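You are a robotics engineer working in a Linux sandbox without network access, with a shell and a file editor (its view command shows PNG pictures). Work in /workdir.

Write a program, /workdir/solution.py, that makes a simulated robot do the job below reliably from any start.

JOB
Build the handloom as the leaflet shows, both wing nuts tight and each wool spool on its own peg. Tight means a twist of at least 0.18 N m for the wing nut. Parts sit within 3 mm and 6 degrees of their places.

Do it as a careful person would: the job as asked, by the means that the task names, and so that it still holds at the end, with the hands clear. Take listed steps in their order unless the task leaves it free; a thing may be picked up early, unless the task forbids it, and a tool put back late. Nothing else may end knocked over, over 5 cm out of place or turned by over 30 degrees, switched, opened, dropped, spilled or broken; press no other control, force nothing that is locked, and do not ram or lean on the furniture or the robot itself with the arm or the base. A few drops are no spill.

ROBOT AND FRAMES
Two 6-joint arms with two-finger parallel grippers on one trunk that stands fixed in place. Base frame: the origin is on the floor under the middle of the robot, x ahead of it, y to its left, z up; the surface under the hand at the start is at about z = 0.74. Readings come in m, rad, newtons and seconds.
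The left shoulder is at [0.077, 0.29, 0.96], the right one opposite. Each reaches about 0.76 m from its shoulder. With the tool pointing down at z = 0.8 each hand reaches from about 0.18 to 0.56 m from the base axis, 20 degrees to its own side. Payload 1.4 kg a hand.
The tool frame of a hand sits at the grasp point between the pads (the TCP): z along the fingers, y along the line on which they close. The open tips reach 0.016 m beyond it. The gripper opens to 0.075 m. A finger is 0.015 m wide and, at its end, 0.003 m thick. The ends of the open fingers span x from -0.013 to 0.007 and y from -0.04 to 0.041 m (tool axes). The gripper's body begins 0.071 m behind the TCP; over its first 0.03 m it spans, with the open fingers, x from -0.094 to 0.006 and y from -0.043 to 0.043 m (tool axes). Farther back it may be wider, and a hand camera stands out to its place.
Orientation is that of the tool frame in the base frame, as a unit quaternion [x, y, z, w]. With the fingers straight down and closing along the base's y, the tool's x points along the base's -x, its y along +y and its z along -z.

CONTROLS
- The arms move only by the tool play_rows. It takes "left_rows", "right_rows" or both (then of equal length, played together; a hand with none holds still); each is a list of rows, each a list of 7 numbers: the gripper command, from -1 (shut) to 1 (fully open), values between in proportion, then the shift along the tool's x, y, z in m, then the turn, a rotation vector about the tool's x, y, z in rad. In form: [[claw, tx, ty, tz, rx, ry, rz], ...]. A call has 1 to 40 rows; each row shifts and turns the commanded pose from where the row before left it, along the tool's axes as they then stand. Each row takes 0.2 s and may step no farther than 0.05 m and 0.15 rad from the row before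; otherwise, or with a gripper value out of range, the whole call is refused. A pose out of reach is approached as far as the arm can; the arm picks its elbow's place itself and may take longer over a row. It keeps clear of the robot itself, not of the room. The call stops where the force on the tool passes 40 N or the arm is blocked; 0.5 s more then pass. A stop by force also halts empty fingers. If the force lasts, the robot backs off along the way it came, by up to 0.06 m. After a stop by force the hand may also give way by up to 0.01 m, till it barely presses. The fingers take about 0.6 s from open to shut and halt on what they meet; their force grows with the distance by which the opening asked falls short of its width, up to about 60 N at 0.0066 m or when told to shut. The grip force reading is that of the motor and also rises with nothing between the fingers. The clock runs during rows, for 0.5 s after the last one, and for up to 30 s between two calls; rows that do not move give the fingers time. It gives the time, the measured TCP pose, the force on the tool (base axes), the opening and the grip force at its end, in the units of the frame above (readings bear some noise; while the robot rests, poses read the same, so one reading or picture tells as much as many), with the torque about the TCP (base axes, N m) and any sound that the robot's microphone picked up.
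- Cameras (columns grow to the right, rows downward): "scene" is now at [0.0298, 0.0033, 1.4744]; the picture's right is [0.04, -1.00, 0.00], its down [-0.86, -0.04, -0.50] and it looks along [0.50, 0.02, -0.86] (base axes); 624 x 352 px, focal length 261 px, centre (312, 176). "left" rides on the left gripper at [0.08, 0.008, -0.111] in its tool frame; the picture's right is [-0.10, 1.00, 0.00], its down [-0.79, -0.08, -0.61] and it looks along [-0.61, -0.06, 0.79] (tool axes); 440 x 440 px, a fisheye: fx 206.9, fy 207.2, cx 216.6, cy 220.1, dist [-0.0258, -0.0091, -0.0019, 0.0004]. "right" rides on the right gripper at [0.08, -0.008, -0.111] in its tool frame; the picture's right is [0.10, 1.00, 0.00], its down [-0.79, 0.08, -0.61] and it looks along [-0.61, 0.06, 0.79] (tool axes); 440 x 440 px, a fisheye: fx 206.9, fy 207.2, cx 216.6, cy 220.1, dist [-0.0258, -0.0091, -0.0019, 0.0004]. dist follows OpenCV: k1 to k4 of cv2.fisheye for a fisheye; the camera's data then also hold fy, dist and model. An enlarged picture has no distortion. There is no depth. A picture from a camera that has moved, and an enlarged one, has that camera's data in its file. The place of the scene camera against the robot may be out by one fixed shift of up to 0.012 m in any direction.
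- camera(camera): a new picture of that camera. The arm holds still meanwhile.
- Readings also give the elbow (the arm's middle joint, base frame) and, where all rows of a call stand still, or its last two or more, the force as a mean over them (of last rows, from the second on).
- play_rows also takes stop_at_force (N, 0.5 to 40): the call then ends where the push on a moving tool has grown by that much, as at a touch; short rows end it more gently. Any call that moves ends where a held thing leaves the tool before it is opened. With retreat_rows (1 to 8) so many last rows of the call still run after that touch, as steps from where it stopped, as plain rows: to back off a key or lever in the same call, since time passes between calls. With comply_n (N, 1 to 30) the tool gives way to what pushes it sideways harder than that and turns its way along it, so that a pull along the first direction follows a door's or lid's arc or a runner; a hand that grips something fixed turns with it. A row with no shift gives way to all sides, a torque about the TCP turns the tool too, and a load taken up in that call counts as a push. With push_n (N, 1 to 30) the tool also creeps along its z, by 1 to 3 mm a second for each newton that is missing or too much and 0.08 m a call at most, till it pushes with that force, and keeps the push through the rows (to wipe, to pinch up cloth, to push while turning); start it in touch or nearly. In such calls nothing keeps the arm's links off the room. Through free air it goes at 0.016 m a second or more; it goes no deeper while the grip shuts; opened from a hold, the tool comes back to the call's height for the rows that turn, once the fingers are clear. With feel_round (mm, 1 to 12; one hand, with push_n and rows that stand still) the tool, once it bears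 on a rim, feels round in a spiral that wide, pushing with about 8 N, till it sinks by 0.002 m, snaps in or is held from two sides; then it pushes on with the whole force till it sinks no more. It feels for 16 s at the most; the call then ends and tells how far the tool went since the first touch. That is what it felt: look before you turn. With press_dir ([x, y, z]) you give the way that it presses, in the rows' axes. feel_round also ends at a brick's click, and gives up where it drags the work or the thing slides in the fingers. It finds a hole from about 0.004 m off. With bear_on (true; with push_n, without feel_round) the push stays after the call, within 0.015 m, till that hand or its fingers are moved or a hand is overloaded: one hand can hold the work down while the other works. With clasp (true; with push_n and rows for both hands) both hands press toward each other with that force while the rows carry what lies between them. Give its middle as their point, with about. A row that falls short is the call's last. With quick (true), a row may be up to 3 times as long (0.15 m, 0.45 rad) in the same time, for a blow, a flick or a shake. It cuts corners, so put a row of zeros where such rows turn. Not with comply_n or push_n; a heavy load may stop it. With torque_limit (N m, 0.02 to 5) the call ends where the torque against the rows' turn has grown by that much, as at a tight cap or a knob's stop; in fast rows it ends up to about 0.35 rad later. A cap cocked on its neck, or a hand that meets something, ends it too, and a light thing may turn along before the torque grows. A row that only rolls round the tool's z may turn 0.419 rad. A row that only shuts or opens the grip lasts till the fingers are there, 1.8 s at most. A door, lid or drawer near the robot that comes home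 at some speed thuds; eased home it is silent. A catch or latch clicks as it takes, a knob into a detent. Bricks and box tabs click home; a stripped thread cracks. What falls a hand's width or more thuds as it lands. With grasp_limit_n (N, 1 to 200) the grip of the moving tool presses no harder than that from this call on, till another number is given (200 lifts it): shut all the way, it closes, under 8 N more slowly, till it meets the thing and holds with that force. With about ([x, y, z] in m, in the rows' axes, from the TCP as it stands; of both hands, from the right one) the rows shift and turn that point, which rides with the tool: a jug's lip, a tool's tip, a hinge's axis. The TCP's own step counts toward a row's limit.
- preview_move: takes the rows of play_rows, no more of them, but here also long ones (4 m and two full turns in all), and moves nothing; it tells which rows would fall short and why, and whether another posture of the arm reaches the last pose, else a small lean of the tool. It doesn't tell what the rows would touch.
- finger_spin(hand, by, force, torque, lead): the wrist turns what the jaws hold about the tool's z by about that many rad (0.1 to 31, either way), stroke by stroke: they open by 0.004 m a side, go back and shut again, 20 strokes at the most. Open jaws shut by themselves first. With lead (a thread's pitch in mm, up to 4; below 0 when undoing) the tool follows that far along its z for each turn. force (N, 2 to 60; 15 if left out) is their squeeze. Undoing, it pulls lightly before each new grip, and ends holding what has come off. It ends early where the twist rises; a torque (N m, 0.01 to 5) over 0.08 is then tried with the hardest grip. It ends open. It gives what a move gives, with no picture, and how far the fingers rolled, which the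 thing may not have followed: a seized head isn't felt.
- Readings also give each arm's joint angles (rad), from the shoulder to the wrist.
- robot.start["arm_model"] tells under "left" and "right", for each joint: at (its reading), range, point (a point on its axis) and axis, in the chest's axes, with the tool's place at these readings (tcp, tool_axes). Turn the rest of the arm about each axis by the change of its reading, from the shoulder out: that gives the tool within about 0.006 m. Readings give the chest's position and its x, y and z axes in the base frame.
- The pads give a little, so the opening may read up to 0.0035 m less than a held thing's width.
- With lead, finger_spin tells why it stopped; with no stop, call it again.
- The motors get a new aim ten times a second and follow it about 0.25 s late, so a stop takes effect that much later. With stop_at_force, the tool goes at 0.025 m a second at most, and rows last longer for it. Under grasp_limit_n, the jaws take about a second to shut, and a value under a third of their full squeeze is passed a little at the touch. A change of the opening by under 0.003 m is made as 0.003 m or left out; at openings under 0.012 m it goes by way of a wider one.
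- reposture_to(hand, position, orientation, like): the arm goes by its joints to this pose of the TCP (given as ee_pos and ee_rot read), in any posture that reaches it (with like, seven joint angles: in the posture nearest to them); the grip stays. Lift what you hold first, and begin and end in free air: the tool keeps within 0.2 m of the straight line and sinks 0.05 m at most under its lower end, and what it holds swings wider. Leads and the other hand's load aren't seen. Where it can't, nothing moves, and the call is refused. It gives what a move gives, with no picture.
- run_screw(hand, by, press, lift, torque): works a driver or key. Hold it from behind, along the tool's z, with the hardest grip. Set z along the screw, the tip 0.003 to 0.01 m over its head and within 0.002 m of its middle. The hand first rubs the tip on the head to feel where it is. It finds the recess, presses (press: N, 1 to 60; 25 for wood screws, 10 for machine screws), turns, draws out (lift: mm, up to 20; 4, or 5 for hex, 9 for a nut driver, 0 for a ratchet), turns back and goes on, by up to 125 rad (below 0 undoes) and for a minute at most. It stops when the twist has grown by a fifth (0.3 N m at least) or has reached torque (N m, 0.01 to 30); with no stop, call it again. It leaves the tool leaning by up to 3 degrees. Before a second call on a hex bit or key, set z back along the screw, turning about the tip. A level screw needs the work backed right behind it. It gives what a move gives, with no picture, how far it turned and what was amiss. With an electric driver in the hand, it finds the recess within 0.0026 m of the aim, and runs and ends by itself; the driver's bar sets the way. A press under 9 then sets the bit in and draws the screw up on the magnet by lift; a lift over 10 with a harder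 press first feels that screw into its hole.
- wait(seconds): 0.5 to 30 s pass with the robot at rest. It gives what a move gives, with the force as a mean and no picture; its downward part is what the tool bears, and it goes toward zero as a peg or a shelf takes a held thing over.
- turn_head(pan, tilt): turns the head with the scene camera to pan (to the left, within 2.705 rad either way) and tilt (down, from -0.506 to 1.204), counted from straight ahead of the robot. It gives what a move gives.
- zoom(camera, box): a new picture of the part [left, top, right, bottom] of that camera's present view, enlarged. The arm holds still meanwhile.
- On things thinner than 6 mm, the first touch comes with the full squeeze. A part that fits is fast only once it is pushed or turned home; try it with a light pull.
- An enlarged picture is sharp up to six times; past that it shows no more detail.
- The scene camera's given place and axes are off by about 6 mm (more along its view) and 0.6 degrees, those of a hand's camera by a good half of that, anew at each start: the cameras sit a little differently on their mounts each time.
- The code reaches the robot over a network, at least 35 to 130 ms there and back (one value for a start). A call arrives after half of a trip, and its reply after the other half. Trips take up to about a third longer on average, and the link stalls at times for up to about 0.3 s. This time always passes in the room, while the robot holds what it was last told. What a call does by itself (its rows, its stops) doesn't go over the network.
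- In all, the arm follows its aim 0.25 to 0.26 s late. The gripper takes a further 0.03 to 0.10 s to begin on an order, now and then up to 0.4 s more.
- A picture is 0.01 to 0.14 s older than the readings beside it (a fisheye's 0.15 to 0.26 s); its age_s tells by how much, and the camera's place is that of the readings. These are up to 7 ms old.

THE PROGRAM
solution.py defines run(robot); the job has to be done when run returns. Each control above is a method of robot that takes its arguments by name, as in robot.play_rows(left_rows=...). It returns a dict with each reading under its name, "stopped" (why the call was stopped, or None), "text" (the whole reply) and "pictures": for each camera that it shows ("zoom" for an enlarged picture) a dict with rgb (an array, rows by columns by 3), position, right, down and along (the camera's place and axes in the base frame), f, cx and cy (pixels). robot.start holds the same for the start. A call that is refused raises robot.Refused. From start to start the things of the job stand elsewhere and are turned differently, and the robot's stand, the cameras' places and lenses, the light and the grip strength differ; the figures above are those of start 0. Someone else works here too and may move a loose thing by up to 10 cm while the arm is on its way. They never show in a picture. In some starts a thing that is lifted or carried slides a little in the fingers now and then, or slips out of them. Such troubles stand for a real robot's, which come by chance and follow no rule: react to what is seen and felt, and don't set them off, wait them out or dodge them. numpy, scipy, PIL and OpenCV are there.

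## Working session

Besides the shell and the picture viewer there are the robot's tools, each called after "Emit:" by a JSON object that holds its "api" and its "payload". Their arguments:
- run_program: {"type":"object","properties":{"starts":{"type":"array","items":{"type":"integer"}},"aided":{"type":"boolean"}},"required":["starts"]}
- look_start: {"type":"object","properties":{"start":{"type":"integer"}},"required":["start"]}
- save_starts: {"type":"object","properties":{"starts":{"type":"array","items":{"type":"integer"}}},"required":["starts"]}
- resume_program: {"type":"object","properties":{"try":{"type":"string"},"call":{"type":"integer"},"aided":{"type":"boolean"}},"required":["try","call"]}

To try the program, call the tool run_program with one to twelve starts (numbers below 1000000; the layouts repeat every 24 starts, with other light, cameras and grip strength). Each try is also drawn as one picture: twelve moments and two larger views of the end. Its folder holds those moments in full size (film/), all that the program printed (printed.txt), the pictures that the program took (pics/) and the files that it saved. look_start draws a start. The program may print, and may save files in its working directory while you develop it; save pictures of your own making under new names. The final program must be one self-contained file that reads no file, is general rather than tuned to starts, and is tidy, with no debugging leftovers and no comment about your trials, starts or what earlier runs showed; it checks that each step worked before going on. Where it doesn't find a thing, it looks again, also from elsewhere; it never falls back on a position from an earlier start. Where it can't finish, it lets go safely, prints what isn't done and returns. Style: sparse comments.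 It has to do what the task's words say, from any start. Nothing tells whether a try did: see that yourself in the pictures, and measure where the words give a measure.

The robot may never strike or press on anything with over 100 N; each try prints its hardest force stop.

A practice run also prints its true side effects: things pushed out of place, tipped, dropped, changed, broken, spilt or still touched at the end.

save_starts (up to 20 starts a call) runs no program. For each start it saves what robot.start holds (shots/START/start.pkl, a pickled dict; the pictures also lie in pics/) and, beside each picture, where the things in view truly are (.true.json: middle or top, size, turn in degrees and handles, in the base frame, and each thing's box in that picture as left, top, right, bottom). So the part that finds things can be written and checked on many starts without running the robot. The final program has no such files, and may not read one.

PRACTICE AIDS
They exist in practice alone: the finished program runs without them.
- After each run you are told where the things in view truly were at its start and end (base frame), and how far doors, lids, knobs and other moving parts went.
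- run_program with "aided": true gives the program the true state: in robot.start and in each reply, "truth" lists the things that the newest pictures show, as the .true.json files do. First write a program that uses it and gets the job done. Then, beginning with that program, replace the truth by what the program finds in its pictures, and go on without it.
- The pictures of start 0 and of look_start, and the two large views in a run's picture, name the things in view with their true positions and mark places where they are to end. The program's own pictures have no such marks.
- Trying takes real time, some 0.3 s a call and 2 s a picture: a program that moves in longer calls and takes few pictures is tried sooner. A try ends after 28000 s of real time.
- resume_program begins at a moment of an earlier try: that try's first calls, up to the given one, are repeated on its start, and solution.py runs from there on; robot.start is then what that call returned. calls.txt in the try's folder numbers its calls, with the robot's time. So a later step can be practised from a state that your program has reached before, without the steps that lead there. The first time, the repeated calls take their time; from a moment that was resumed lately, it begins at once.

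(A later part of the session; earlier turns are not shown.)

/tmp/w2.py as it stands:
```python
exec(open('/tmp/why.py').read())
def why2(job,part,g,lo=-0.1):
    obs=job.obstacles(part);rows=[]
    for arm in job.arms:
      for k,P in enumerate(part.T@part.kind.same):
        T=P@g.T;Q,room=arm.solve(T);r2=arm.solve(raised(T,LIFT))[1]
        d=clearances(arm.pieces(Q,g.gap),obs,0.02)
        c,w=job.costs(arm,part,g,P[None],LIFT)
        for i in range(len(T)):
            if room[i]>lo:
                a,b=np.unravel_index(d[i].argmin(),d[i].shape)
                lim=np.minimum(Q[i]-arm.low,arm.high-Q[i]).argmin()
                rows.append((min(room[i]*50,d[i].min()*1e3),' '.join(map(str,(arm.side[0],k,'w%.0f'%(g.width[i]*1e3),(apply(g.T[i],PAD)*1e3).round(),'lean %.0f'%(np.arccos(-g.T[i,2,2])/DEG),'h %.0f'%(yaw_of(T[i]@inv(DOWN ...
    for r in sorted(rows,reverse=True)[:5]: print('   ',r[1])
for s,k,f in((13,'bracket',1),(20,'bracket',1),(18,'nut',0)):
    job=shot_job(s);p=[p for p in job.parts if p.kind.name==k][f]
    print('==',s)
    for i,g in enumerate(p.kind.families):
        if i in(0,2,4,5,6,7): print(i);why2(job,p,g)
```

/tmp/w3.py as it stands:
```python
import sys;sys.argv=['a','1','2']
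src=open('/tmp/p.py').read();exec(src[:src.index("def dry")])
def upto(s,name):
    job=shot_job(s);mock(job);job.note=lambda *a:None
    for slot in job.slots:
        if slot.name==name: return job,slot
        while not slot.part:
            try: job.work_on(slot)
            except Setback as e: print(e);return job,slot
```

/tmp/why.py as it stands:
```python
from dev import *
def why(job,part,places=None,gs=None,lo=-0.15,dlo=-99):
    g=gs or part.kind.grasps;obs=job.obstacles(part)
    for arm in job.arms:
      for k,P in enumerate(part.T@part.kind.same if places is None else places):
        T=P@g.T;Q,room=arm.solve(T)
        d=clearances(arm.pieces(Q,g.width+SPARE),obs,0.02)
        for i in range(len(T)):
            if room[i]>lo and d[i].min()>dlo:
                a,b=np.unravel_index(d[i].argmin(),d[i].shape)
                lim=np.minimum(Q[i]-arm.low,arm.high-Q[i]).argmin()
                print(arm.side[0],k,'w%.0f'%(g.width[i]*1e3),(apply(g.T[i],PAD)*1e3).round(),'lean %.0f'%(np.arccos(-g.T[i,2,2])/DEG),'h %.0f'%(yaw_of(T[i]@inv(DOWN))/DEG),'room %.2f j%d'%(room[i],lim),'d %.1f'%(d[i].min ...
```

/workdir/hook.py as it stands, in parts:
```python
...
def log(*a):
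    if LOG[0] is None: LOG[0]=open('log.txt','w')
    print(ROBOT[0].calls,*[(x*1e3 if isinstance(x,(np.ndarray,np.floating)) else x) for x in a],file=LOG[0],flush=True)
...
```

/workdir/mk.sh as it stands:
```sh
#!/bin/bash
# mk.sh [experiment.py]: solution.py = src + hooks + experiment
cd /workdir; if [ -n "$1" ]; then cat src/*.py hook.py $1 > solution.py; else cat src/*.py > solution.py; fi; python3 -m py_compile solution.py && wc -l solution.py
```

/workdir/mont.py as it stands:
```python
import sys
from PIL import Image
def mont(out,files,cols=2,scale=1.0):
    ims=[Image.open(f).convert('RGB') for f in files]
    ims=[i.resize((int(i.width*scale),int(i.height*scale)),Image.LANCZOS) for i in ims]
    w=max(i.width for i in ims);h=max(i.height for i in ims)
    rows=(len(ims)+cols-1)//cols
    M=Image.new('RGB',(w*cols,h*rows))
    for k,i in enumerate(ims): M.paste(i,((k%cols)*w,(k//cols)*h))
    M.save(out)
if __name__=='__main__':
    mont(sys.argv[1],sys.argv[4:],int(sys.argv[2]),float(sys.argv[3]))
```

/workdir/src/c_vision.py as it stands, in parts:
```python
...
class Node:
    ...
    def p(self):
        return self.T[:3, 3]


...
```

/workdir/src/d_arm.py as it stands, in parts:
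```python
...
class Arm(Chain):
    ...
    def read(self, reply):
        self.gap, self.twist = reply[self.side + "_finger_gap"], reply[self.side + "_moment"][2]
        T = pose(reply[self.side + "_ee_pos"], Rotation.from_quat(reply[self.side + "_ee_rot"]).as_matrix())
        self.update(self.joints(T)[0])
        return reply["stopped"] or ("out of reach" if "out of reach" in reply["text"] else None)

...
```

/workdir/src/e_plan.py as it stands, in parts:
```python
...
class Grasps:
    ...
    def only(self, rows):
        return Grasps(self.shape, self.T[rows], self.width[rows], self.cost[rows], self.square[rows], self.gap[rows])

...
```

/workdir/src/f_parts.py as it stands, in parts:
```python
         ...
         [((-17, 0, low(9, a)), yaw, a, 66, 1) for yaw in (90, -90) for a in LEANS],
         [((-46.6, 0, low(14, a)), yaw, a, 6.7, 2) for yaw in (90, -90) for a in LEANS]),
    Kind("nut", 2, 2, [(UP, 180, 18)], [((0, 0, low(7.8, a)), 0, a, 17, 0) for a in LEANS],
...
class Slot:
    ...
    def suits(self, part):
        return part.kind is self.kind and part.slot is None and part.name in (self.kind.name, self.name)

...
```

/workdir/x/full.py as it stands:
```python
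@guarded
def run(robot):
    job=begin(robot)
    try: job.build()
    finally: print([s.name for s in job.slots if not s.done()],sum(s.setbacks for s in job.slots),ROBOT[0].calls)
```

```bash
cd /workdir && cat > /tmp/w4.py <<'EOF'
exec(open('/tmp/w3.py').read())
s2=open('/tmp/w2.py').read();exec(s2[s2.index('def why2'):s2.index('for s,k,f')])
for s,name in ((13,'left bracket'),):
    job,slot=upto(s,name);part=[p for p in job.parts if slot.suits(p)][0];print(s,part.p*1e3,job.leaflet.p*1e3)
    for rm in (0,1):
      if rm: job.parts=[p for p in job.parts if p.name!='orange spool']
      for i,g in enumerate(part.kind.families):
        if i in (0,1,2,5,6,8): print(i);why2(job,part,g.only(g.width<.01))
EOF
./py /tmp/w4.py | awk '/^[0-9]/{c=0} {if(c++<3)print}'
```

```text
13 [710.78 220.09 740.  ] [653.  -39.5 740. ]
0
    l 0 w7 [-47.   0.  16.] lean 40 h 6 room 0.12/0.07 j2 d -10.6 5 orange spool c inf
    l 0 w7 [-47.   0.  16.] lean 47 h 6 room 0.62/0.59 j1 d -12.2 5 orange spool c inf
1
    l 0 w7 [-47.   0.  16.] lean 40 h 11 room 0.19/0.14 j2 d -10.6 5 orange spool c inf
    l 0 w7 [-47.   0.  16.] lean 40 h 1 room 0.05/-0.00 j2 d -11.1 5 orange spool c inf
2
    l 0 w7 [-47.   0.  16.] lean 41 h -4 room -0.03/-0.08 j2 d -10.4 5 orange spool c inf
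    l 0 w7 [-47.   0.  16.] lean 41 h 16 room 0.24/0.20 j2 d -10.6 5 orange spool c inf
5
    l 0 w7 [-47.   0.  16.] lean 47 h -14 room 0.60/0.57 j1 d 8.5 1 table c inf
    l 0 w7 [-47.   0.  16.] lean 47 h 26 room 0.30/0.27 j1 d 8.5 0 table c inf
6
    l 0 w7 [-47.   0.  16.] lean 47 h -29 room 0.37/0.34 j1 d 8.5 1 table c inf
    l 0 w7 [-47.   0.  16.] lean 55 h -29 room 0.74/0.77 j1 d -0.1 5 tray c inf
8
    l 0 w7 [-47.   0.  16.] lean 39 h -23 room 0.12/0.07 j2 d 5.8 1 table c inf
    l 0 w7 [-47.   0.  16.] lean 47 h -26 room 0.61/0.58 j1 d 5.8 1 table c inf
0
    l 0 w7 [-47.   0.  16.] lean 47 h 6 room 0.62/0.59 j1 d 8.5 0 table c inf
    l 0 w7 [-47.   0.  16.] lean 40 h 6 room 0.12/0.07 j2 d 8.5 0 table c inf
1
    l 0 w7 [-47.   0.  16.] lean 40 h 11 room 0.19/0.14 j2 d 7.2 0 table c 0.5
    l 0 w7 [-47.   0.  16.] lean 48 h 13 room 0.67/0.65 j1 d 7.2 0 table c 0.0
2
    l 0 w7 [-47.   0.  16.] lean 41 h 16 room 0.24/0.20 j2 d 5.9 0 table c 0.2
    l 0 w7 [-47.   0.  16.] lean 49 h 19 room 0.73/0.71 j1 d 5.9 0 table c 0.1
5
    l 0 w7 [-47.   0.  16.] lean 47 h -14 room 0.60/0.57 j1 d 8.5 1 table c inf
    l 0 w7 [-47.   0.  16.] lean 47 h 26 room 0.30/0.27 j1 d 8.5 0 table c inf
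6
    l 0 w7 [-47.   0.  16.] lean 47 h -29 room 0.37/0.34 j1 d 8.5 1 table c inf
    l 0 w7 [-47.   0.  16.] lean 55 h -29 room 0.74/0.77 j1 d -0.1 5 tray c inf
8
    l 0 w7 [-47.   0.  16.] lean 39 h 35 room 0.14/0.09 j2 d 5.8 0 table c 0.9
    l 0 w7 [-47.   0.  16.] lean 39 h -23 room 0.12/0.07 j2 d 5.8 1 table c inf
```

```bash
cd /workdir && sed -i 's/(-46.6, 0, low(14, a))/(-46.6, 0, low(15, a))/' src/f_parts.py && (./py /tmp/p.py 13 | cut -c1-170 | head -12)
```

```text
plan left post right 0.1 post [ 504. -240.  747.] [  0.   0. 150.] [ 500.      0.   -866.03] skew 0 0
deliver 0.0 0
plan right post right 0.1 post [ 576. -240.  747.] [  0.   0. 150.] [ 500.      0.   -866.03] skew 0 0
deliver 0.0 0
plan lower beam right 1.1 lower beam [578. -40. 754.] [   0. -118.   14.] [   0.    766.04 -642.79] skew 0 1
deliver 0.3 0
plan right bracket left 7.6 bracket [457.83 159.75 746.  ] [-46.5    0.    13.21] [ -43.62   -0.   -999.05] skew 0 0
deliver inf 0
set down [446.48 255.27 746.  ] 2.2
plan right bracket left 2.0 bracket [446.49 255.26 746.  ] [-46.6    0.    17.39] [   0.   -737.28 -675.59] skew 0 0
deliver 0.0 0
plan left bracket left 8.7 bracket [710.78 220.09 740.  ] [-46.6    0.    17.39] [ 252.16  692.81 -675.59] skew 20 1
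```

```bash
cd /workdir && sed -i 's/yaw, a, 6.7, 2)/yaw, a, 6.7, 3)/' src/f_parts.py && ./mk.sh x/full.py
```

```text
1982 solution.py
```

Emit:
{"api": "run_program", "payload": {"starts": [0,1,2,3,5,6,9,13,14,18,20,23], "aided": true}}

```text
start 0: the program ran to its end; ended at 1935 s after 1276 calls; force stops 0; side effects: none; picture: runs/032_start0/film.png
truly, at the start (base frame, m): loom post middle [0.454, -0.19, 0.846], turned -90.0 degrees; forked bracket middle [0.488, 0.186, 0.756], turned -136.0 degrees; loom post middle [0.526, -0.19, 0.846], turned -90.0 degrees; forked bracket middle [0.446, 0.342, 0.756], turned 96.0 degrees; thick lower beam middle [0.528, 0.01, 0.765], turned -90.0 degrees; heddle rod middle [0.405, -0.309, 0.761], turned 0.0 degrees; dark top beam middle [0.458, 0.01, 0.762], turned -90.0 degrees; red wool spool middle [0.417, 0.285, 0.771], turned -95.0 degrees; blue wool spool middle [0.287, 0.35, 0.771], turned 112.0 degrees; cream wool spool middle [0.527, 0.345, 0.771], turned -80.0 degrees; orange wool spool middle [0.316, 0.278, 0.771], turned 155.0 degrees; wing nut middle [0.269, -0.184, 0.756], turned 97.0 degrees; wing nut middle [0.337, -0.199, 0.756], turned -147.0 degrees; loom base middle [0.33, 0.01, 0.774], turned -90.0 degrees; blue tray middle [0.405, 0.01, 0.753], turned -90.0 degrees; loom leaflet middle [0.71, 0.019, 0.873], turned -91.0 degrees
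truly, at the end (base frame, m): loom post middle [0.362, -0.089, 0.851], turned -94.0 degrees; forked bracket middle [0.345, -0.088, 0.867], turned -94.0 degrees; thick lower beam middle [0.367, 0.011, 0.799], turned -92.0 degrees; heddle rod middle [0.331, 0.016, 0.87], turned 88.0 degrees; dark top beam middle [0.367, 0.012, 0.93], turned -92.0 degrees; blue wool spool middle [0.287, 0.35, 0.771], turned 112.0 degrees; cream wool spool middle [0.529, 0.35, 0.771], turned -97.0 degrees; wing nut middle [0.362, -0.089, 0.948], turned 157.0 degrees; loom base middle [0.327, 0.012, 0.774], turned -93.0 degrees; blue tray middle [0.405, 0.01, 0.753], turned -90.0 degrees; loom leaflet middle [0.71, 0.019, 0.873], turned -91.0 degrees
giving up: the right wing nut is not in its seat
['right wing nut', 'red spool', 'blue spool', 'cream spool', 'orange spool'] 10 1276

start 1: the program ran to its end; ended at 977 s after 678 calls; force stops 0; side effects: lm upper is still touched; picture: runs/032_start1/film.png
truly, at the start (base frame, m): loom post middle [0.554, -0.29, 0.846], turned -90.0 degrees; forked bracket middle [0.589, 0.097, 0.756], turned -88.0 degrees; loom post middle [0.626, -0.29, 0.846], turned -90.0 degrees; forked bracket middle [0.584, 0.197, 0.756], turned 89.0 degrees; thick lower beam middle [0.628, -0.09, 0.765], turned -90.0 degrees; heddle rod middle [0.505, -0.409, 0.761], turned 0.0 degrees; dark top beam middle [0.558, -0.09, 0.762], turned -90.0 degrees; red wool spool middle [0.454, 0.093, 0.771], turned -155.0 degrees; blue wool spool middle [0.359, 0.108, 0.771], turned 104.0 degrees; cream wool spool middle [0.354, 0.222, 0.771], turned -59.0 degrees; orange wool spool middle [0.497, 0.256, 0.771], turned 134.0 degrees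; wing nut middle [0.503, -0.32, 0.756], turned -28.0 degrees; wing nut middle [0.482, -0.51, 0.75], turned 68.0 degrees; loom base middle [0.43, -0.09, 0.774], turned -90.0 degrees; blue tray middle [0.505, -0.09, 0.753], turned -90.0 degrees
truly, at the end (base frame, m): loom post middle [0.48, 0.02, 0.851], turned -91.0 degrees; forked bracket middle [0.589, 0.098, 0.756], turned -88.0 degrees; loom post middle [0.475, -0.18, 0.851], turned -91.0 degrees; forked bracket middle [0.584, 0.197, 0.756], turned 89.0 degrees; thick lower beam middle [0.477, -0.08, 0.799], turned -91.0 degrees; heddle rod middle [0.505, -0.409, 0.761], turned 0.0 degrees; dark top beam middle [0.131, 0.671, 0.884], turned 71.0 degrees; red wool spool middle [0.454, 0.093, 0.771], turned -155.0 degrees; blue wool spool middle [0.359, 0.108, 0.771], turned 104.0 degrees; cream wool spool middle [0.354, 0.222, 0.771], turned -59.0 degrees; orange wool spool middle [0.497, 0.256, 0.771], turned 134.0 degrees; wing nut middle [0.503, -0.32, 0.756], turned -28.0 degrees; wing nut middle [0.482, -0.51, 0.75], turned 68.0 degrees
giving up: no place to set the lower beam down
['lower beam', 'right bracket', 'left bracket', 'heddle rod', 'top beam', 'left wing nut', 'right wing nut', 'red spool', 'blue spool', 'cream spool', 'orange spool'] 9 678

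start 2: the program ran to its end; ended at 2118 s after 1306 calls; force stops 0; side effects: none; picture: runs/032_start2/film.png
truly, at the start (base frame, m): loom post middle [0.504, -0.24, 0.846], turned -90.0 degrees; forked bracket middle [0.357, 0.291, 0.756], turned -88.0 degrees; loom post middle [0.576, -0.24, 0.846], turned -90.0 degrees; forked bracket middle [0.586, 0.277, 0.756], turned 84.0 degrees; thick lower beam middle [0.578, -0.04, 0.765], turned -90.0 degrees; heddle rod middle [0.455, -0.359, 0.761], turned 0.0 degrees; dark top beam middle [0.508, -0.04, 0.762], turned -90.0 degrees; red wool spool middle [0.559, 0.171, 0.771], turned -108.0 degrees; blue wool spool middle [0.369, 0.204, 0.771], turned 172.0 degrees; cream wool spool middle [0.453, 0.184, 0.771], turned -150.0 degrees; orange wool spool middle [0.259, 0.166, 0.765], turned 146.0 degrees; wing nut middle [0.308, -0.284, 0.756], turned -46.0 degrees; wing nut middle [0.582, -0.308, 0.756], turned 109.0 degrees
truly, at the end (base frame, m): loom post middle [0.419, -0.139, 0.851], turned -91.0 degrees; forked bracket middle [0.402, -0.138, 0.867], turned -91.0 degrees; loom post middle [0.42, 0.06, 0.851], turned -91.0 degrees; forked bracket middle [0.403, 0.06, 0.867], turned -91.0 degrees; thick lower beam middle [0.42, -0.04, 0.799], turned -90.0 degrees; heddle rod middle [0.384, -0.038, 0.87], turned 90.0 degrees; dark top beam middle [0.419, -0.039, 0.93], turned -90.0 degrees; red wool spool middle [0.334, 0.06, 0.797], turned 6.0 degrees; blue wool spool middle [0.334, -0.007, 0.797], turned -31.0 degrees; cream wool spool middle [0.333, -0.073, 0.797], turned -13.0 degrees; orange wool spool middle [0.333, -0.138, 0.797], turned -33.0 degrees; wing nut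 middle [0.419, -0.139, 0.948], turned 66.0 degrees; wing nut middle [0.42, 0.06, 0.948], turned 130.0 degrees
[] 1 1306

start 3: the program ran to its end; ended at 2203 s after 1398 calls; force stops 0; side effects: none; picture: runs/032_start3/film.png
truly, at the start (base frame, m): loom post middle [0.568, -0.154, 0.846], turned -90.0 degrees; forked bracket middle [0.55, 0.239, 0.756], turned -2.0 degrees; loom post middle [0.64, -0.154, 0.846], turned -90.0 degrees; forked bracket middle [0.64, 0.307, 0.756], turned -126.0 degrees; thick lower beam middle [0.642, 0.046, 0.765], turned -90.0 degrees; heddle rod middle [0.519, -0.273, 0.761], turned 0.0 degrees; dark top beam middle [0.572, 0.046, 0.762], turned -90.0 degrees; red wool spool middle [0.313, 0.097, 0.765], turned 169.0 degrees; blue wool spool middle [0.314, 0.33, 0.765], turned 27.0 degrees; cream wool spool middle [0.445, 0.329, 0.771], turned -63.0 degrees; orange wool spool middle [0.429, 0.264, 0.771], turned -33.0 degrees; wing nut middle [0.324, -0.123, 0.75], turned 71.0 degrees; wing nut middle [0.559, -0.225, 0.756], turned 159.0 degrees; loom base middle [0.444, 0.046, 0.774], turned -90.0 degrees; blue tray middle [0.519, 0.046, 0.753], turned -90.0 degrees
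truly, at the end (base frame, m): loom post middle [0.487, 0.151, 0.851], turned -3.0 degrees; forked bracket middle [0.47, 0.151, 0.867], turned -93.0 degrees; loom post middle [0.479, -0.048, 0.851], turned -94.0 degrees; forked bracket middle [0.462, -0.047, 0.867], turned -94.0 degrees; thick lower beam middle [0.483, 0.051, 0.799], turned -92.0 degrees; heddle rod middle [0.447, 0.053, 0.87], turned 88.0 degrees; dark top beam middle [0.484, 0.052, 0.93], turned -92.0 degrees; red wool spool middle [0.402, 0.154, 0.797], turned 126.0 degrees; blue wool spool middle [0.398, 0.088, 0.797], turned -159.0 degrees; cream wool spool middle [0.396, 0.022, 0.797], turned -5.0 degrees; orange wool spool middle [0.394, -0.045, 0.797], turned -34.0 degrees; wing nut middle [0.487, 0.151, 0.948], turned 85.0 degrees; wing nut middle [0.479, -0.048, 0.948], turned 110.0 degrees
[] 2 1398

start 5: the program ran to its end; ended at 2055 s after 1212 calls; force stops 0; side effects: none; picture: runs/032_start5/film.png
truly, at the start (base frame, m): loom post middle [0.504, -0.19, 0.846], turned -90.0 degrees; forked bracket middle [0.507, 0.215, 0.756], turned 175.0 degrees; loom post middle [0.576, -0.19, 0.846], turned -90.0 degrees; forked bracket middle [0.367, 0.334, 0.756], turned -170.0 degrees; thick lower beam middle [0.578, 0.01, 0.765], turned -90.0 degrees; heddle rod middle [0.455, -0.309, 0.761], turned 0.0 degrees; dark top beam middle [0.508, 0.01, 0.762], turned -90.0 degrees; red wool spool middle [0.381, 0.231, 0.771], turned -159.0 degrees; blue wool spool middle [0.261, 0.204, 0.765], turned -117.0 degrees; cream wool spool middle [0.311, 0.306, 0.771], turned 180.0 degrees; orange wool spool middle [0.261, -0.05, 0.765], turned 113.0 degrees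; wing nut middle [0.344, -0.176, 0.756], turned -170.0 degrees; wing nut middle [0.25, -0.176, 0.75], turned 81.0 degrees; loom base middle [0.38, 0.01, 0.774], turned -90.0 degrees; blue tray middle [0.455, 0.01, 0.753], turned -90.0 degrees
truly, at the end (base frame, m): loom post middle [0.422, 0.111, 0.851], turned -92.0 degrees; forked bracket middle [0.401, -0.088, 0.867], turned -93.0 degrees; loom post middle [0.418, -0.089, 0.851], turned -93.0 degrees; forked bracket middle [0.405, 0.111, 0.867], turned -92.0 degrees; thick lower beam middle [0.42, 0.011, 0.799], turned -91.0 degrees; heddle rod middle [0.385, 0.015, 0.87], turned 89.0 degrees; dark top beam middle [0.421, 0.011, 0.93], turned -91.0 degrees; red wool spool middle [0.336, 0.111, 0.797], turned 17.0 degrees; blue wool spool middle [0.335, 0.045, 0.797], turned 92.0 degrees; cream wool spool middle [0.333, -0.021, 0.797], turned 29.0 degrees; orange wool spool middle [0.333, -0.086, 0.797], turned 53.0 degrees; wing nut middle [0.422, 0.11, 0.948], turned 146.0 degrees; wing nut middle [0.418, -0.089, 0.948], turned 48.0 degrees
[] 1 1212

start 6: the program ran to its end; ended at 2132 s after 1392 calls; force stops 0; side effects: lm blue is still touched; picture: runs/032_start6/film.png
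truly, at the start (base frame, m): loom post middle [0.504, -0.34, 0.846], turned -90.0 degrees; forked bracket middle [0.537, 0.047, 0.756], turned 77.0 degrees; loom post middle [0.576, -0.34, 0.846], turned -90.0 degrees; forked bracket middle [0.504, 0.19, 0.756], turned -173.0 degrees; thick lower beam middle [0.578, -0.14, 0.765], turned -90.0 degrees; heddle rod middle [0.455, -0.459, 0.761], turned 0.0 degrees; dark top beam middle [0.508, -0.14, 0.762], turned -90.0 degrees; red wool spool middle [0.429, 0.193, 0.771], turned 25.0 degrees; blue wool spool middle [0.404, 0.05, 0.771], turned 157.0 degrees; cream wool spool middle [0.371, 0.117, 0.771], turned -176.0 degrees; orange wool spool middle [0.53, 0.113, 0.771], turned 81.0 degrees; wing nut middle [0.341, -0.592, 0.75], turned -123.0 degrees; wing nut middle [0.45, -0.413, 0.756], turned 127.0 degrees; loom base middle [0.38, -0.14, 0.774], turned -90.0 degrees; blue tray middle [0.455, -0.14, 0.753], turned -90.0 degrees; brass weight of 500 g middle [0.55, 0.65, 0.779], turned 90.0 degrees
truly, at the end (base frame, m): loom post middle [0.419, -0.24, 0.851], turned -92.0 degrees; forked bracket middle [0.402, -0.239, 0.867], turned -92.0 degrees; loom post middle [0.42, -0.04, 0.851], turned -92.0 degrees; forked bracket middle [0.403, -0.04, 0.867], turned -92.0 degrees; thick lower beam middle [0.42, -0.14, 0.799], turned -91.0 degrees; heddle rod middle [0.384, -0.138, 0.87], turned 90.0 degrees; dark top beam middle [0.42, -0.139, 0.93], turned -90.0 degrees; red wool spool middle [0.334, -0.041, 0.797], turned 55.0 degrees; blue wool spool middle [0.331, -0.114, 0.855], turned -148.0 degrees; cream wool spool middle [0.371, 0.117, 0.771], turned -176.0 degrees; orange wool spool middle [0.53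, 0.113, 0.771], turned 81.0 degrees; wing nut middle [0.419, -0.24, 0.948], turned -47.0 degrees; wing nut middle [0.42, -0.04, 0.948], turned 150.0 degrees; loom base middle [0.379, -0.14, 0.774], turned -90.0 degrees; blue tray middle [0.455, -0.14, 0.753], turned -90.0 degrees
giving up: the left arm fell short: out of reach
['blue spool', 'cream spool', 'orange spool'] 10 1392

start 9: the program ran to its end; ended at 3438 s after 2140 calls; force stops 0; side effects: none; picture: runs/032_start9/film.png
truly, at the start (base frame, m): loom post middle [0.504, -0.24, 0.846], turned -90.0 degrees; forked bracket middle [0.564, 0.297, 0.756], turned -99.0 degrees; loom post middle [0.576, -0.24, 0.846], turned -90.0 degrees; forked bracket middle [0.492, 0.277, 0.756], turned 171.0 degrees; thick lower beam middle [0.578, -0.04, 0.765], turned -90.0 degrees; heddle rod middle [0.455, -0.359, 0.761], turned 0.0 degrees; dark top beam middle [0.508, -0.04, 0.762], turned -90.0 degrees; red wool spool middle [0.314, 0.242, 0.771], turned 145.0 degrees; blue wool spool middle [0.459, 0.154, 0.771], turned -158.0 degrees; cream wool spool middle [0.433, 0.306, 0.771], turned -17.0 degrees; orange wool spool middle [0.703, 0.231, 0.765], turned 99.0 degrees; wing nut middle [0.431, -0.503, 0.75], turned -14.0 degrees; wing nut middle [0.264, -0.243, 0.75], turned -45.0 degrees; brass weight of 500 g middle [0.55, 0.75, 0.779], turned 90.0 degrees
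truly, at the end (base frame, m): loom post middle [0.436, 0.035, 0.851], turned -97.0 degrees; forked bracket middle [0.399, -0.16, 0.867], turned -97.0 degrees; loom post middle [0.416, -0.163, 0.851], turned -97.0 degrees; forked bracket middle [0.419, 0.037, 0.867], turned -97.0 degrees; thick lower beam middle [0.426, -0.064, 0.799], turned -96.0 degrees; heddle rod middle [0.391, -0.056, 0.87], turned 84.0 degrees; dark top beam middle [0.427, -0.063, 0.93], turned -96.0 degrees; red wool spool middle [0.351, 0.043, 0.797], turned -68.0 degrees; blue wool spool middle [0.344, -0.023, 0.797], turned -8.0 degrees; cream wool spool middle [0.337, -0.088, 0.797], turned 96.0 degrees; orange wool spool middle [0.349, 0.126, 0.764], turned 143.0 degrees; wing nut middle [0.436, 0.035, 0.948], turned 125.0 degrees; wing nut middle [0.416, -0.163, 0.948], turned -35.0 degrees; loom base middle [0.386, -0.06, 0.774], turned -96.0 degrees; blue tray middle [0.455, -0.04, 0.753], turned -90.0 degrees
giving up: the orange spool is not to be found
['orange spool'] 15 2140

start 13: the program ran to its end; ended at 2543 s after 1577 calls; force stops 0; side effects: none; picture: runs/032_start13/film.png
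truly, at the start (base frame, m): loom post middle [0.504, -0.24, 0.846], turned -90.0 degrees; forked bracket middle [0.474, 0.165, 0.756], turned 108.0 degrees; loom post middle [0.576, -0.24, 0.846], turned -90.0 degrees; forked bracket middle [0.709, 0.237, 0.75], turned -174.0 degrees; thick lower beam middle [0.578, -0.04, 0.765], turned -90.0 degrees; heddle rod middle [0.455, -0.359, 0.761], turned 0.0 degrees; dark top beam middle [0.508, -0.04, 0.762], turned -90.0 degrees; red wool spool middle [0.305, 0.295, 0.771], turned -107.0 degrees; blue wool spool middle [0.501, 0.304, 0.771], turned -39.0 degrees; cream wool spool middle [0.373, 0.188, 0.771], turned -148.0 degrees; orange wool spool middle [0.572, 0.252, 0.771], turned -139.0 degrees; wing nut middle [0.309, -0.295, 0.756], turned -24.0 degrees; loom base middle [0.38, -0.04, 0.774], turned -90.0 degrees; blue tray middle [0.455, -0.04, 0.753], turned -90.0 degrees
truly, at the end (base frame, m): loom post middle [0.435, -0.138, 0.851], turned -96.0 degrees; forked bracket middle [0.418, -0.136, 0.867], turned -96.0 degrees; loom post middle [0.45, 0.061, 0.851], turned -95.0 degrees; forked bracket middle [0.433, 0.063, 0.867], turned -95.0 degrees; thick lower beam middle [0.442, -0.038, 0.799], turned -94.0 degrees; heddle rod middle [0.406, -0.035, 0.87], turned 86.0 degrees; dark top beam middle [0.442, -0.038, 0.93], turned -94.0 degrees; red wool spool middle [0.364, 0.068, 0.797], turned 118.0 degrees; blue wool spool middle [0.358, 0.001, 0.797], turned 69.0 degrees; cream wool spool middle [0.354, -0.065, 0.797], turned 34.0 degrees; orange wool spool middle [0.349, -0.131, 0.797], turned -153.0 degrees; wing nut middle [0.45, 0.061, 0.948], turned 159.0 degrees; wing nut middle [0.435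, -0.138, 0.948], turned -141.0 degrees
[] 2 1577

start 14: the program ran to its end; ended at 2632 s after 1595 calls; force stops 0; side effects: lm orange is still touched; picture: runs/032_start14/film.png
truly, at the start (base frame, m): loom post middle [0.504, -0.14, 0.846], turned -90.0 degrees; forked bracket middle [0.55, 0.28, 0.756], turned -12.0 degrees; loom post middle [0.576, -0.14, 0.846], turned -90.0 degrees; forked bracket middle [0.558, 0.345, 0.756], turned -90.0 degrees; thick lower beam middle [0.578, 0.06, 0.765], turned -90.0 degrees; heddle rod middle [0.455, -0.259, 0.761], turned 0.0 degrees; dark top beam middle [0.508, 0.06, 0.762], turned -90.0 degrees; red wool spool middle [0.437, 0.318, 0.771], turned 145.0 degrees; blue wool spool middle [0.45, 0.386, 0.771], turned -73.0 degrees; cream wool spool middle [0.344, 0.274, 0.771], turned -28.0 degrees; orange wool spool middle [0.6, 0.404, 0.771], turned -68.0 degrees; wing nut middle [0.261, -0.012, 0.751], turned 3.0 degrees; wing nut middle [0.417, -0.123, 0.756], turned 4.0 degrees; loom base middle [0.38, 0.06, 0.774], turned -90.0 degrees; blue tray middle [0.455, 0.06, 0.753], turned -90.0 degrees
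truly, at the end (base frame, m): loom post middle [0.42, 0.16, 0.851], turned -1.0 degrees; forked bracket middle [0.403, 0.16, 0.867], turned -91.0 degrees; loom post middle [0.418, -0.04, 0.851], turned -92.0 degrees; forked bracket middle [0.401, -0.04, 0.867], turned -92.0 degrees; thick lower beam middle [0.419, 0.06, 0.799], turned -91.0 degrees; heddle rod middle [0.384, 0.062, 0.87], turned 89.0 degrees; dark top beam middle [0.42, 0.061, 0.93], turned -91.0 degrees; red wool spool middle [0.335, 0.16, 0.797], turned 136.0 degrees; blue wool spool middle [0.334, 0.093, 0.797], turned 59.0 degrees; cream wool spool middle [0.333, 0.027, 0.797], turned -180.0 degrees; orange wool spool middle [0.33, -0.027, 0.853], turned -132.0 degrees; wing nut middle [0.418, -0.04, 0.948], turned 59.0 degrees; wing nut middle [0.42, 0.16, 0.948], turned -15.0 degrees; loom base middle [0.379, 0.06, 0.774], turned -91.0 degrees; blue tray middle [0.455, 0.06, 0.753], turned -90.0 degrees; loom leaflet middle [0.757, 0.075, 0.873], turned -93.0 degrees
giving up: the right arm fell short: out of reach
['orange spool'] 11 1595

start 18: the program ran to its end; ended at 1924 s after 1229 calls; force stops 0; side effects: none; picture: runs/032_start18/film.png
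truly, at the start (base frame, m): loom post middle [0.454, -0.34, 0.846], turned -90.0 degrees; forked bracket middle [0.468, 0.051, 0.756], turned 53.0 degrees; loom post middle [0.526, -0.34, 0.846], turned -90.0 degrees; forked bracket middle [0.496, 0.194, 0.756], turned 126.0 degrees; thick lower beam middle [0.528, -0.14, 0.765], turned -90.0 degrees; heddle rod middle [0.405, -0.459, 0.761], turned 0.0 degrees; dark top beam middle [0.458, -0.14, 0.762], turned -90.0 degrees; red wool spool middle [0.348, 0.164, 0.771], turned -180.0 degrees; blue wool spool middle [0.556, 0.022, 0.771], turned 29.0 degrees; cream wool spool middle [0.281, 0.074, 0.771], turned 100.0 degrees; orange wool spool middle [0.624, 0.165, 0.765], turned -136.0 degrees; wing nut middle [0.211, -0.094, 0.75], turned 50.0 degrees; wing nut middle [0.357, -0.603, 0.75], turned -80.0 degrees; loom base middle [0.33, -0.14, 0.774], turned -90.0 degrees; blue tray middle [0.405, -0.14, 0.753], turned -90.0 degrees; brass weight of 500 g middle [0.5, 0.65, 0.779], turned 90.0 degrees
truly, at the end (base frame, m): loom post middle [0.374, -0.246, 0.851], turned -90.0 degrees; forked bracket middle [0.356, -0.245, 0.867], turned -90.0 degrees; loom post middle [0.368, -0.046, 0.851], turned -89.0 degrees; forked bracket middle [0.351, -0.046, 0.867], turned -89.0 degrees; thick lower beam middle [0.371, -0.146, 0.799], turned -88.0 degrees; heddle rod middle [0.335, -0.145, 0.87], turned 92.0 degrees; dark top beam middle [0.371, -0.145, 0.93], turned -88.0 degrees; red wool spool middle [0.283, -0.05, 0.797], turned -159.0 degrees; blue wool spool middle [0.284, -0.116, 0.797], turned 51.0 degrees; cream wool spool middle [0.286, -0.182, 0.797], turned 148.0 degrees; orange wool spool middle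 [0.287, -0.247, 0.797], turned 156.0 degrees; wing nut middle [0.374, -0.246, 0.948], turned 134.0 degrees; wing nut middle [0.368, -0.046, 0.948], turned -35.0 degrees; brass weight of 500 g middle [0.5, 0.65, 0.779], turned 90.0 degrees
[] 1 1229

start 20: the program ran to its end; ended at 2821 s after 1779 calls; force stops 0; side effects: none; picture: runs/032_start20/film.png
truly, at the start (base frame, m): loom post middle [0.504, -0.19, 0.846], turned -90.0 degrees; forked bracket middle [0.444, 0.317, 0.756], turned -172.0 degrees; loom post middle [0.576, -0.19, 0.846], turned -90.0 degrees; forked bracket middle [0.713, 0.277, 0.75], turned -146.0 degrees; thick lower beam middle [0.578, 0.01, 0.765], turned -90.0 degrees; heddle rod middle [0.455, -0.309, 0.761], turned 0.0 degrees; dark top beam middle [0.508, 0.01, 0.762], turned -90.0 degrees; red wool spool middle [0.334, 0.272, 0.771], turned 30.0 degrees; blue wool spool middle [0.489, 0.172, 0.771], turned -95.0 degrees; cream wool spool middle [0.41, 0.236, 0.771], turned 120.0 degrees; orange wool spool middle [0.579, 0.276, 0.771], turned -170.0 degrees; wing nut middle [0.257, -0.262, 0.75], turned -114.0 degrees; wing nut middle [0.328, -0.197, 0.756], turned -67.0 degrees; loom base middle [0.38, 0.01, 0.774], turned -90.0 degrees; blue tray middle [0.455, 0.01, 0.753], turned -90.0 degrees
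truly, at the end (base frame, m): loom post middle [0.413, -0.09, 0.851], turned -93.0 degrees; forked bracket middle [0.396, -0.089, 0.867], turned -93.0 degrees; loom post middle [0.42, 0.11, 0.851], turned -93.0 degrees; forked bracket middle [0.403, 0.11, 0.867], turned -93.0 degrees; thick lower beam middle [0.416, 0.01, 0.799], turned -92.0 degrees; heddle rod middle [0.381, 0.011, 0.87], turned 88.0 degrees; dark top beam middle [0.417, 0.011, 0.93], turned -92.0 degrees; red wool spool middle [0.333, 0.112, 0.797], turned -155.0 degrees; blue wool spool middle [0.332, 0.046, 0.797], turned -52.0 degrees; cream wool spool middle [0.329, -0.02, 0.797], turned -89.0 degrees; orange wool spool middle [0.327, -0.086, 0.797], turned -7.0 degrees; wing nut middle [0.413, -0.09, 0.948], turned -133.0 degrees; wing nut middle [0.42, 0.11, 0.948], turned -39.0 degrees
[] 11 1779

start 23: the program ran to its end; ended at 2122 s after 1396 calls; force stops 0; side effects: none; picture: runs/032_start23/film.png
truly, at the start (base frame, m): loom post middle [0.504, -0.34, 0.846], turned -90.0 degrees; forked bracket middle [0.586, 0.059, 0.756], turned -27.0 degrees; loom post middle [0.576, -0.34, 0.846], turned -90.0 degrees; forked bracket middle [0.497, 0.119, 0.756], turned 28.0 degrees; thick lower beam middle [0.578, -0.14, 0.765], turned -90.0 degrees; heddle rod middle [0.455, -0.459, 0.761], turned 0.0 degrees; dark top beam middle [0.508, -0.14, 0.762], turned -90.0 degrees; red wool spool middle [0.682, 0.116, 0.765], turned 104.0 degrees; blue wool spool middle [0.341, 0.186, 0.771], turned -173.0 degrees; cream wool spool middle [0.406, 0.205, 0.771], turned 88.0 degrees; orange wool spool middle [0.319, 0.12, 0.771], turned 134.0 degrees; wing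 nut middle [0.314, -0.337, 0.756], turned 79.0 degrees; wing nut middle [0.513, -0.392, 0.756], turned 43.0 degrees; loom base middle [0.38, -0.14, 0.774], turned -90.0 degrees; blue tray middle [0.455, -0.14, 0.753], turned -90.0 degrees
truly, at the end (base frame, m): loom post middle [0.406, -0.241, 0.851], turned -104.0 degrees; forked bracket middle [0.39, -0.237, 0.867], turned -104.0 degrees; loom post middle [0.451, -0.046, 0.851], turned -104.0 degrees; forked bracket middle [0.434, -0.042, 0.867], turned -104.0 degrees; thick lower beam middle [0.429, -0.144, 0.799], turned -103.0 degrees; heddle rod middle [0.394, -0.135, 0.87], turned 77.0 degrees; dark top beam middle [0.429, -0.143, 0.93], turned -103.0 degrees; red wool spool middle [0.367, -0.029, 0.797], turned 75.0 degrees; blue wool spool middle [0.352, -0.093, 0.797], turned -133.0 degrees; cream wool spool middle [0.406, 0.205, 0.771], turned 88.0 degrees; orange wool spool middle [0.319, 0.12, 0.771], turned 134.0 degrees; wing nut middle [0.451, -0.046, 0.948], turned 118.0 degrees; wing nut middle [0.406, -0.241, 0.948], turned 22.0 degrees
['blue spool', 'cream spool', 'orange spool'] 6 1396
```

```bash
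cd /workdir && for s in 0 1 2 3 5 6 9 13 14 18 20 23; do echo "== $s  $(grep CHECKP runs/032_start$s/log.txt | tail -1)"; grep -E "SETBACK|STOPPED|SOUND|Error" runs/032_start$s/log.txt | cut -c1-130 | awk '{k=$0; sub(/^[0-9]+ /,"",k); if(k!=p)print; p=k}' | head -16; done
```

```text
== 0  1269 CHECKPOINT right wing nut t=1929 real=3982
298 SETBACK left bracket the bracket is not in the fingers
1046 SETBACK right wing nut the right wing nut is not in its seat
== 1  678 CHECKPOINT lower beam t=971 real=2123
229 SETBACK lower beam the lower beam is not in its seat
310 SETBACK lower beam the lower beam is not to be found
329 SETBACK lower beam the lower beam is not in its seat
477 SETBACK lower beam the lower beam does not go on
671 SETBACK lower beam no place to set the lower beam down
== 2  1272 CHECKPOINT orange spool t=2064 real=3906
267 SETBACK left bracket the bracket is not in the fingers
== 3  1368 CHECKPOINT orange spool t=2163 real=4049
203 SETBACK lower beam the right hand does not come to its place
1302 SETBACK cream spool the cream spool is not where it was
== 5  1174 CHECKPOINT orange spool t=2007 real=3763
395 SETBACK left wing nut the right hand does not come to its place
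== 6  1390 CHECKPOINT blue spool t=2119 real=4371
749 SETBACK right wing nut the right camera does not show what it should
1185 SETBACK blue spool the left hand does not come to its place
1187 SETBACK blue spool the left arm fell short: out of reach
1291 SETBACK blue spool the blue spool does not go on
1292 SETBACK blue spool the left arm fell short: out of reach
1324 SETBACK blue spool the left hand does not come to its place
1326 SETBACK blue spool the left arm fell short: out of reach
== 9  2094 CHECKPOINT orange spool t=3292 real=6024
279 SETBACK lower beam the lower beam does not go on
523 SETBACK right bracket the bracket does not go on
849 STOPPED play_rows stopped in row 1 (right hand): the held thing left the tool; the commanded pose is now the measured one
849 SETBACK heddle rod the right arm fell short: stopped in row 1 (right hand): the held thing left the tool; the commanded pose i
1907 SETBACK orange spool the left hand does not come to its place
1909 SETBACK orange spool the left arm fell short: out of reach
1966 STOPPED play_rows stopped in row 13 (left hand): the held thing left the tool; the commanded pose is now the measured one
1966 SETBACK orange spool the left arm fell short: stopped in row 13 (left hand): the held thing left the tool; the commanded pose
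1975 SETBACK orange spool no place to set the orange spool down
2028 SETBACK orange spool the orange spool is not to be found
== 13  1538 CHECKPOINT orange spool t=2483 real=4739
389 SETBACK left bracket the bracket does not go on
1392 SETBACK heddle rod the base is not where it was
== 14  1593 CHECKPOINT orange spool t=2618 real=4859
1146 STOPPED play_rows stopped in row 4 (left hand): the held thing left the tool; the commanded pose is now the measured one
1146 SETBACK right wing nut the left arm fell short: stopped in row 4 (left hand): the held thing left the tool; the commanded pos
1187 STOPPED play_rows stopped in row 4 (left hand): the held thing left the tool; the commanded pose is now the measured one
1187 SETBACK right wing nut the left arm fell short: stopped in row 4 (left hand): the held thing left the tool; the commanded pos
1434 SETBACK orange spool the left hand does not come to its place
1436 SETBACK orange spool the left arm fell short: out of reach
1488 SETBACK orange spool the left hand does not come to its place
1490 SETBACK orange spool the left arm fell short: out of reach
1530 SETBACK orange spool the left hand does not come to its place
1532 SETBACK orange spool the left arm fell short: out of reach
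1571 SETBACK orange spool the right arm fell short: out of reach
== 18  1185 CHECKPOINT orange spool t=1860 real=3800
241 SETBACK left bracket the bracket is not in the fingers
== 20  1745 CHECKPOINT orange spool t=2767 real=5007
441 SETBACK left wing nut the nut is not where it was
1171 STOPPED play_rows stopped in row 4 (left hand): the held thing left the tool; the commanded pose is now the measured one
1171 SETBACK right wing nut the left arm fell short: stopped in row 4 (left hand): the held thing left the tool; the commanded pos
1281 SETBACK blue spool the left arm fell short: out of reach
1508 SETBACK orange spool the orange spool does not go on
1509 SETBACK orange spool the left arm fell short: out of reach
1604 SETBACK orange spool the orange spool does not go on
1605 SETBACK orange spool the left arm fell short: out of reach
1706 SETBACK orange spool the orange spool does not go on
1707 SETBACK orange spool the left arm fell short: out of reach
== 23  1396 CHECKPOINT blue spool t=2122 real=4290
360 SETBACK heddle rod the heddle rod is not in its seat
1273 SETBACK right wing nut the nut is not where it was
1386 SETBACK blue spool the left arm fell short: out of reach
```

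```bash
cd /workdir && tail -25 runs/032_start23/log.txt | cut -c1-200; cat runs/032_start23/printed.txt | tail -5; tail -3 runs/032_start2/printed.txt; ls runs/032_start2
```

```text
1396 CHECKPOINT blue spool t=2122 real=4289
1396 step blue spool
1396 CHECKPOINT blue spool t=2122 real=4289
1396 step blue spool
1396 CHECKPOINT blue spool t=2122 real=4289
1396 step blue spool
1396 CHECKPOINT blue spool t=2122 real=4289
1396 step blue spool
1396 CHECKPOINT blue spool t=2122 real=4289
1396 step blue spool
1396 CHECKPOINT blue spool t=2122 real=4289
1396 step blue spool
1396 CHECKPOINT blue spool t=2122 real=4289
1396 step blue spool
1396 CHECKPOINT blue spool t=2122 real=4289
1396 step blue spool
1396 CHECKPOINT blue spool t=2122 real=4289
1396 step blue spool
1396 CHECKPOINT blue spool t=2122 real=4290
1396 step blue spool
1396 CHECKPOINT blue spool t=2122 real=4290
1396 step blue spool
1396 CHECKPOINT blue spool t=2122 real=4290
1396 step blue spool
1396 CHECKPOINT blue spool t=2122 real=4290
['blue spool', 'cream spool', 'orange spool'] 6 1396
[] 1 1306
calls.txt
ck1139.pkl
ck1142.pkl
ck115.pkl
ck1159.pkl
ck1180.pkl
ck1197.pkl
ck1218.pkl
ck1236.pkl
ck1257.pkl
ck1272.pkl
ck143.pkl
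ck196.pkl
ck216.pkl
ck239.pkl
ck277.pkl
ck297.pkl
ck323.pkl
ck339.pkl
ck36.pkl
ck372.pkl
ck386.pkl
ck419.pkl
ck442.pkl
ck466.pkl
ck52.pkl
ck721.pkl
ck724.pkl
ck739.pkl
ck754.pkl
ck78.pkl
ck95.pkl
film
film.png
log.txt
o
pics
printed.txt
solution.py
```

```bash
cd /workdir && cat > L <<'EOF'
#!/bin/bash
# L run start from to [width]: log lines between calls
awk -v a=$3 -v b=$4 '$1>=a && $1<=b' /workdir/runs/$1_start$2/log.txt | grep -vE "CHECKP|   check| step " | sed -E 's/ +/ /g; s/\[ /[/g; s/ \]/]/g; s/ [0-9.]+s$//; s/(-?)0\.([] ])/0\2/g' | cut -c1-${5:-230}
EOF
chmod +x L; ./L 032 6 1140 1190
```

```text
1140 move l 9 miss [-0.8 -0.4 -0.6 -0.1 -0.1 0] F [-3.0, 3.33, 2.36] gap 49.5
1142 look l agree 0.85 tool [-0.1 0.5 0 0.1 0 0] base [0.12 -0.03] blue spool 252/0.89 d[0.1 0.2 0 0 0 0.2]est-true [4.8 3.2 0.1] tilt 0.1/0
1142 steer [0.94 0.21 0.61]
1143 gap 0.036 37.0
1144 move l 11 miss [-0.3 1. -2.3 0.3 0.1 0] F [-0.31, -0.07, -4.51] gap 36.0
1146 look l agree 0.84 tool [-0.3 -1. -0.3 -0.1 0.1 -0.2] base [-0.32 -0.14] held 313/0.85 d[0 0 0 0 0 0] est-true [4.9 3.1 0.4] tilt 0.1/0
1146 deliver 0.1 0
1147 move l 28 miss [-1.7 0.4 1.4 0.1 -0.1 -0.1] F [0.52, -1.86, 2.57] gap 36.0
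1149 look l agree 0.82 tool [1.8 0.1 1.1 0.1 -0.2 0] base [0.71 0.34] held 202/0.89 d[-0.2 0 0.3 0 -0.6 0] est-true [5.3 2.8 0.1] tilt 1.0/0
1150 move l 8 miss [-0.1 -0.1 2.1 0.2 0 -0.1] F [0.36, -0.41, 1.93] gap 36.0
1152 look l agree 0.82 tool [0.6 0 0.1 0 0 -0.1] base [0.19 -0.08] held 198/0.94 d[1. 0 -0.9 -0.1 4.9 0] est-true [7. 1.7 -0.1] tilt 4.8/1
1152 steer [1.13 -0.15 -2.22]
1153 move l 9 miss [-0.8 0.5 2.2 -0.1 0.7 0] F [0.75, -1.81, 1.47] gap 36.0
1155 look l agree 0.82 tool [0.1 -0.1 0.1 -0.1 0 0] base [0.11 -0.16] held 196/0.92 d[-0.4 0 0.7 0 -0.6 0.1] est-true [7.7 2. -0.2] tilt 0.2/4
1155 steer [0.45 -0.43 -1.96]
1156 move l 7 miss [-0.9 1.6 11.7 0 0.1 0] F [0.85, -1.76, 0.75] gap 36.0
1158 look l agree 0.82 tool [-0.1 0 -0.4 0 0.1 0] base [-0.01 -0.02] held 197/0.90 d[0 0 -0.1 0 -0.1 0] est-true [7.1 2.1 0.1] tilt 0.0/4
1158 gate 30.0 1.9724865779930487 34.31469002488596
1159 move l 9 miss [0 0 15.7 -0.3 -0.1 0.2] F [0.7, -2.21, 2.02] gap 36.0
1161 look l agree 0.81 tool [0.3 -0.1 0.3 -0.1 0 0] base [0.09 0.03] held 197/0.94 d[0.4 0 -0.3 0 1.2 0] est-true [7.5 2.5 -0.2] tilt 1.0/4 ['rod 0.46']
1161 steer [0.19 0.22 -15.95]
1162 move l 8 miss [-1.8 3.2 7.7 0.7 0.1 0] F [-0.32, 2.37, 2.33] gap 36.0
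1164 look l agree 0.83 tool [0.1 0.1 -0.1 0.1 0 -0.1] base [-0.08 -0.02] held 196/0.93 d[-0.3 -0.1 0.5 0 -0.4 0] est-true [7.9 1.9 0.3] tilt 0.9/5
1164 steer [1.1 -3.7 -7.46]
1165 move l 8 miss [0.6 2.1 7.3 0.6 0.2 0.1] F [0.28, -0.14, 1.8] gap 36.0
1167 look l agree 0.83 tool [0.1 0.1 0.1 0.1 0 -0.1] base [0 0.02] held 195/0.93 d[0.2 0.1 -0.4 -0.1 0.3 0] est-true [7.5 1.9 0.3] tilt 0.8/4
1167 steer [-0.2 -2.7 -7.44]
1168 move l 8 miss [-0.7 2.4 7.2 0.7 0.3 -0.2] F [0.43, -0.47, 2.17] gap 36.0
1170 look l agree 0.83 tool [-0.3 0 0 0 0.1 0] base [0.13 0.11] held 196/0.94 d[-0.2 -0.1 0.2 0.1 -0.4 0] est-true [8.1 2. -0.1] tilt 0.6/4
1170 steer [1.17 -2.6 -7.06]
1171 move l 10 miss [-3.3 3.7 16.1 0.9 0.3 0.2] F [0.07, 0.15, 1.67] gap 36.0
1173 look l agree 0.82 tool [0.2 0.2 0.1 0 0 0] base [0.04 -0.14] held 197/0.91 d[-0.1 0 0.1 0 -0.2 0] est-true [8.3 1.7 -0.1] tilt 0.9/4
1173 gate 30.0 5.501877660208242 39.048075868119646
1174 move l 9 miss [-3.1 4. 16.9 1.2 0.4 0] F [0.45, -0.26, 2.39] gap 36.0
1176 look l agree 0.82 tool [0.1 -0.3 -0.2 0 0 0] base [0.06 -0.01] held 197/0.93 d[0.4 0 -0.5 0 0.8 -0.1] est-true [8. 2.5 0.5] tilt 1.5/4 ['rod 0.44']
1176 steer [3.9 -4.43 -16.66]
1177 move l 8 miss [-4.9 6.5 8.7 1.7 0.8 0] F [0.83, 0.03, 2.25] gap 36.0
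1179 look l agree 0.83 tool [0.1 0.1 0.2 0 0 0] base [-0.03 -0.04] held 198/0.90 d[-0.2 -0.1 0.4 0 -0.5 0.1] est-true [7.7 2.3 -0.5] tilt 1.8/5
1179 steer [4.77 -7.58 -8.68]
1180 move l 9 miss [-3.5 9.1 6.1 2.2 0.7 0.1] F [0.16, -0.37, 2.13] gap 36.0
1182 look l agree 0.85 tool [-0.6 -0.3 -0.1 0 0.1 -0.1] base [0.06 0.08] held 196/0.92 d[-0.1 0 0 0 -0.3 -0.1] est-true [8.1 1.6 -0.2] tilt 2.2/4
1182 steer [4.53 -10 -5.96]
1183 move l 9 miss [-4.9 10.1 3.8 2.5 1. 0.1] F [0.46, -0.31, 1.72] gap 36.0
1185 look l agree 0.85 tool [0.4 0.7 0.1 0.1 0 0.1] base [-0.01 0.03] held 199/0.93 d[-0.1 0 0 0 -0.4 0] est-true [7.7 1.8 -0.4] tilt 2.7/4
1185 steer [5. -12.31 -3.79]
1185 SETBACK blue spool the left hand does not come to its place
1186 move l 9 miss [1.7 2. 14.9 1.7 0.7 0.1] F [-0.18, 1.11, -3.65] gap 36.0
1187 TEXT left hand out of reach, approached as far as the arm can: row 6 (row 6: joint 4 at its end (1 is at the shoulder); short by 0.005 m and 0.0 rad)
1187 move l 44 miss [129.3 -706.8 28.9 28.4 -34.9 -67.3] F [-0.1, 8.6, -6.3] gap 36.0
1187 SETBACK blue spool the left arm fell short: out of reach
1189 move l 38 miss [-1.2 2.4 -10.2 -0.1 -0.1 0.6] F [0.93, 2.94, 1.1] gap 36.0
```

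```bash
cd /workdir && grep -A3 "out of reach" runs/032_start6/calls.txt | head -20 | cut -c1-400; grep TEXT runs/032_start6/log.txt | head -3 | cut -c1-400
```

```text
1187 TEXT left hand out of reach, approached as far as the arm can: row 6 (row 6: joint 4 at its end (1 is at the shoulder); short by 0.005 m and 0.0 rad)
1292 TEXT left hand out of reach, approached as far as the arm can: row 6 (row 6: joint 4 at its end (1 is at the shoulder); short by 0.008 m and 0.0 rad)
1326 TEXT left hand out of reach, approached as far as the arm can: row 3 (row 3: joint 4 at its end (1 is at the shoulder); short by 0.018 m and 0.017 rad)
```

```bash
cd /workdir && cat crop.py; python3 mont.py v/m.png 2 0.62 runs/032_start6/o/{1149,1152,1155,1158,1161,1176}.jpg
```

```text
import sys
from PIL import Image
# crop.py out cols size files... : right-most panel of overlays
fs=sys.argv[4:];cols=int(sys.argv[2]);s=int(sys.argv[3]);M=Image.new('RGB',(s*cols,s*((len(fs)+cols-1)//cols)))
for k,f in enumerate(fs):
    i=Image.open(f);i=i.crop((660,0,1320,660)).resize((s,s),Image.LANCZOS);M.paste(i,(k%cols*s,k//cols*s))
M.save(sys.argv[1])
```

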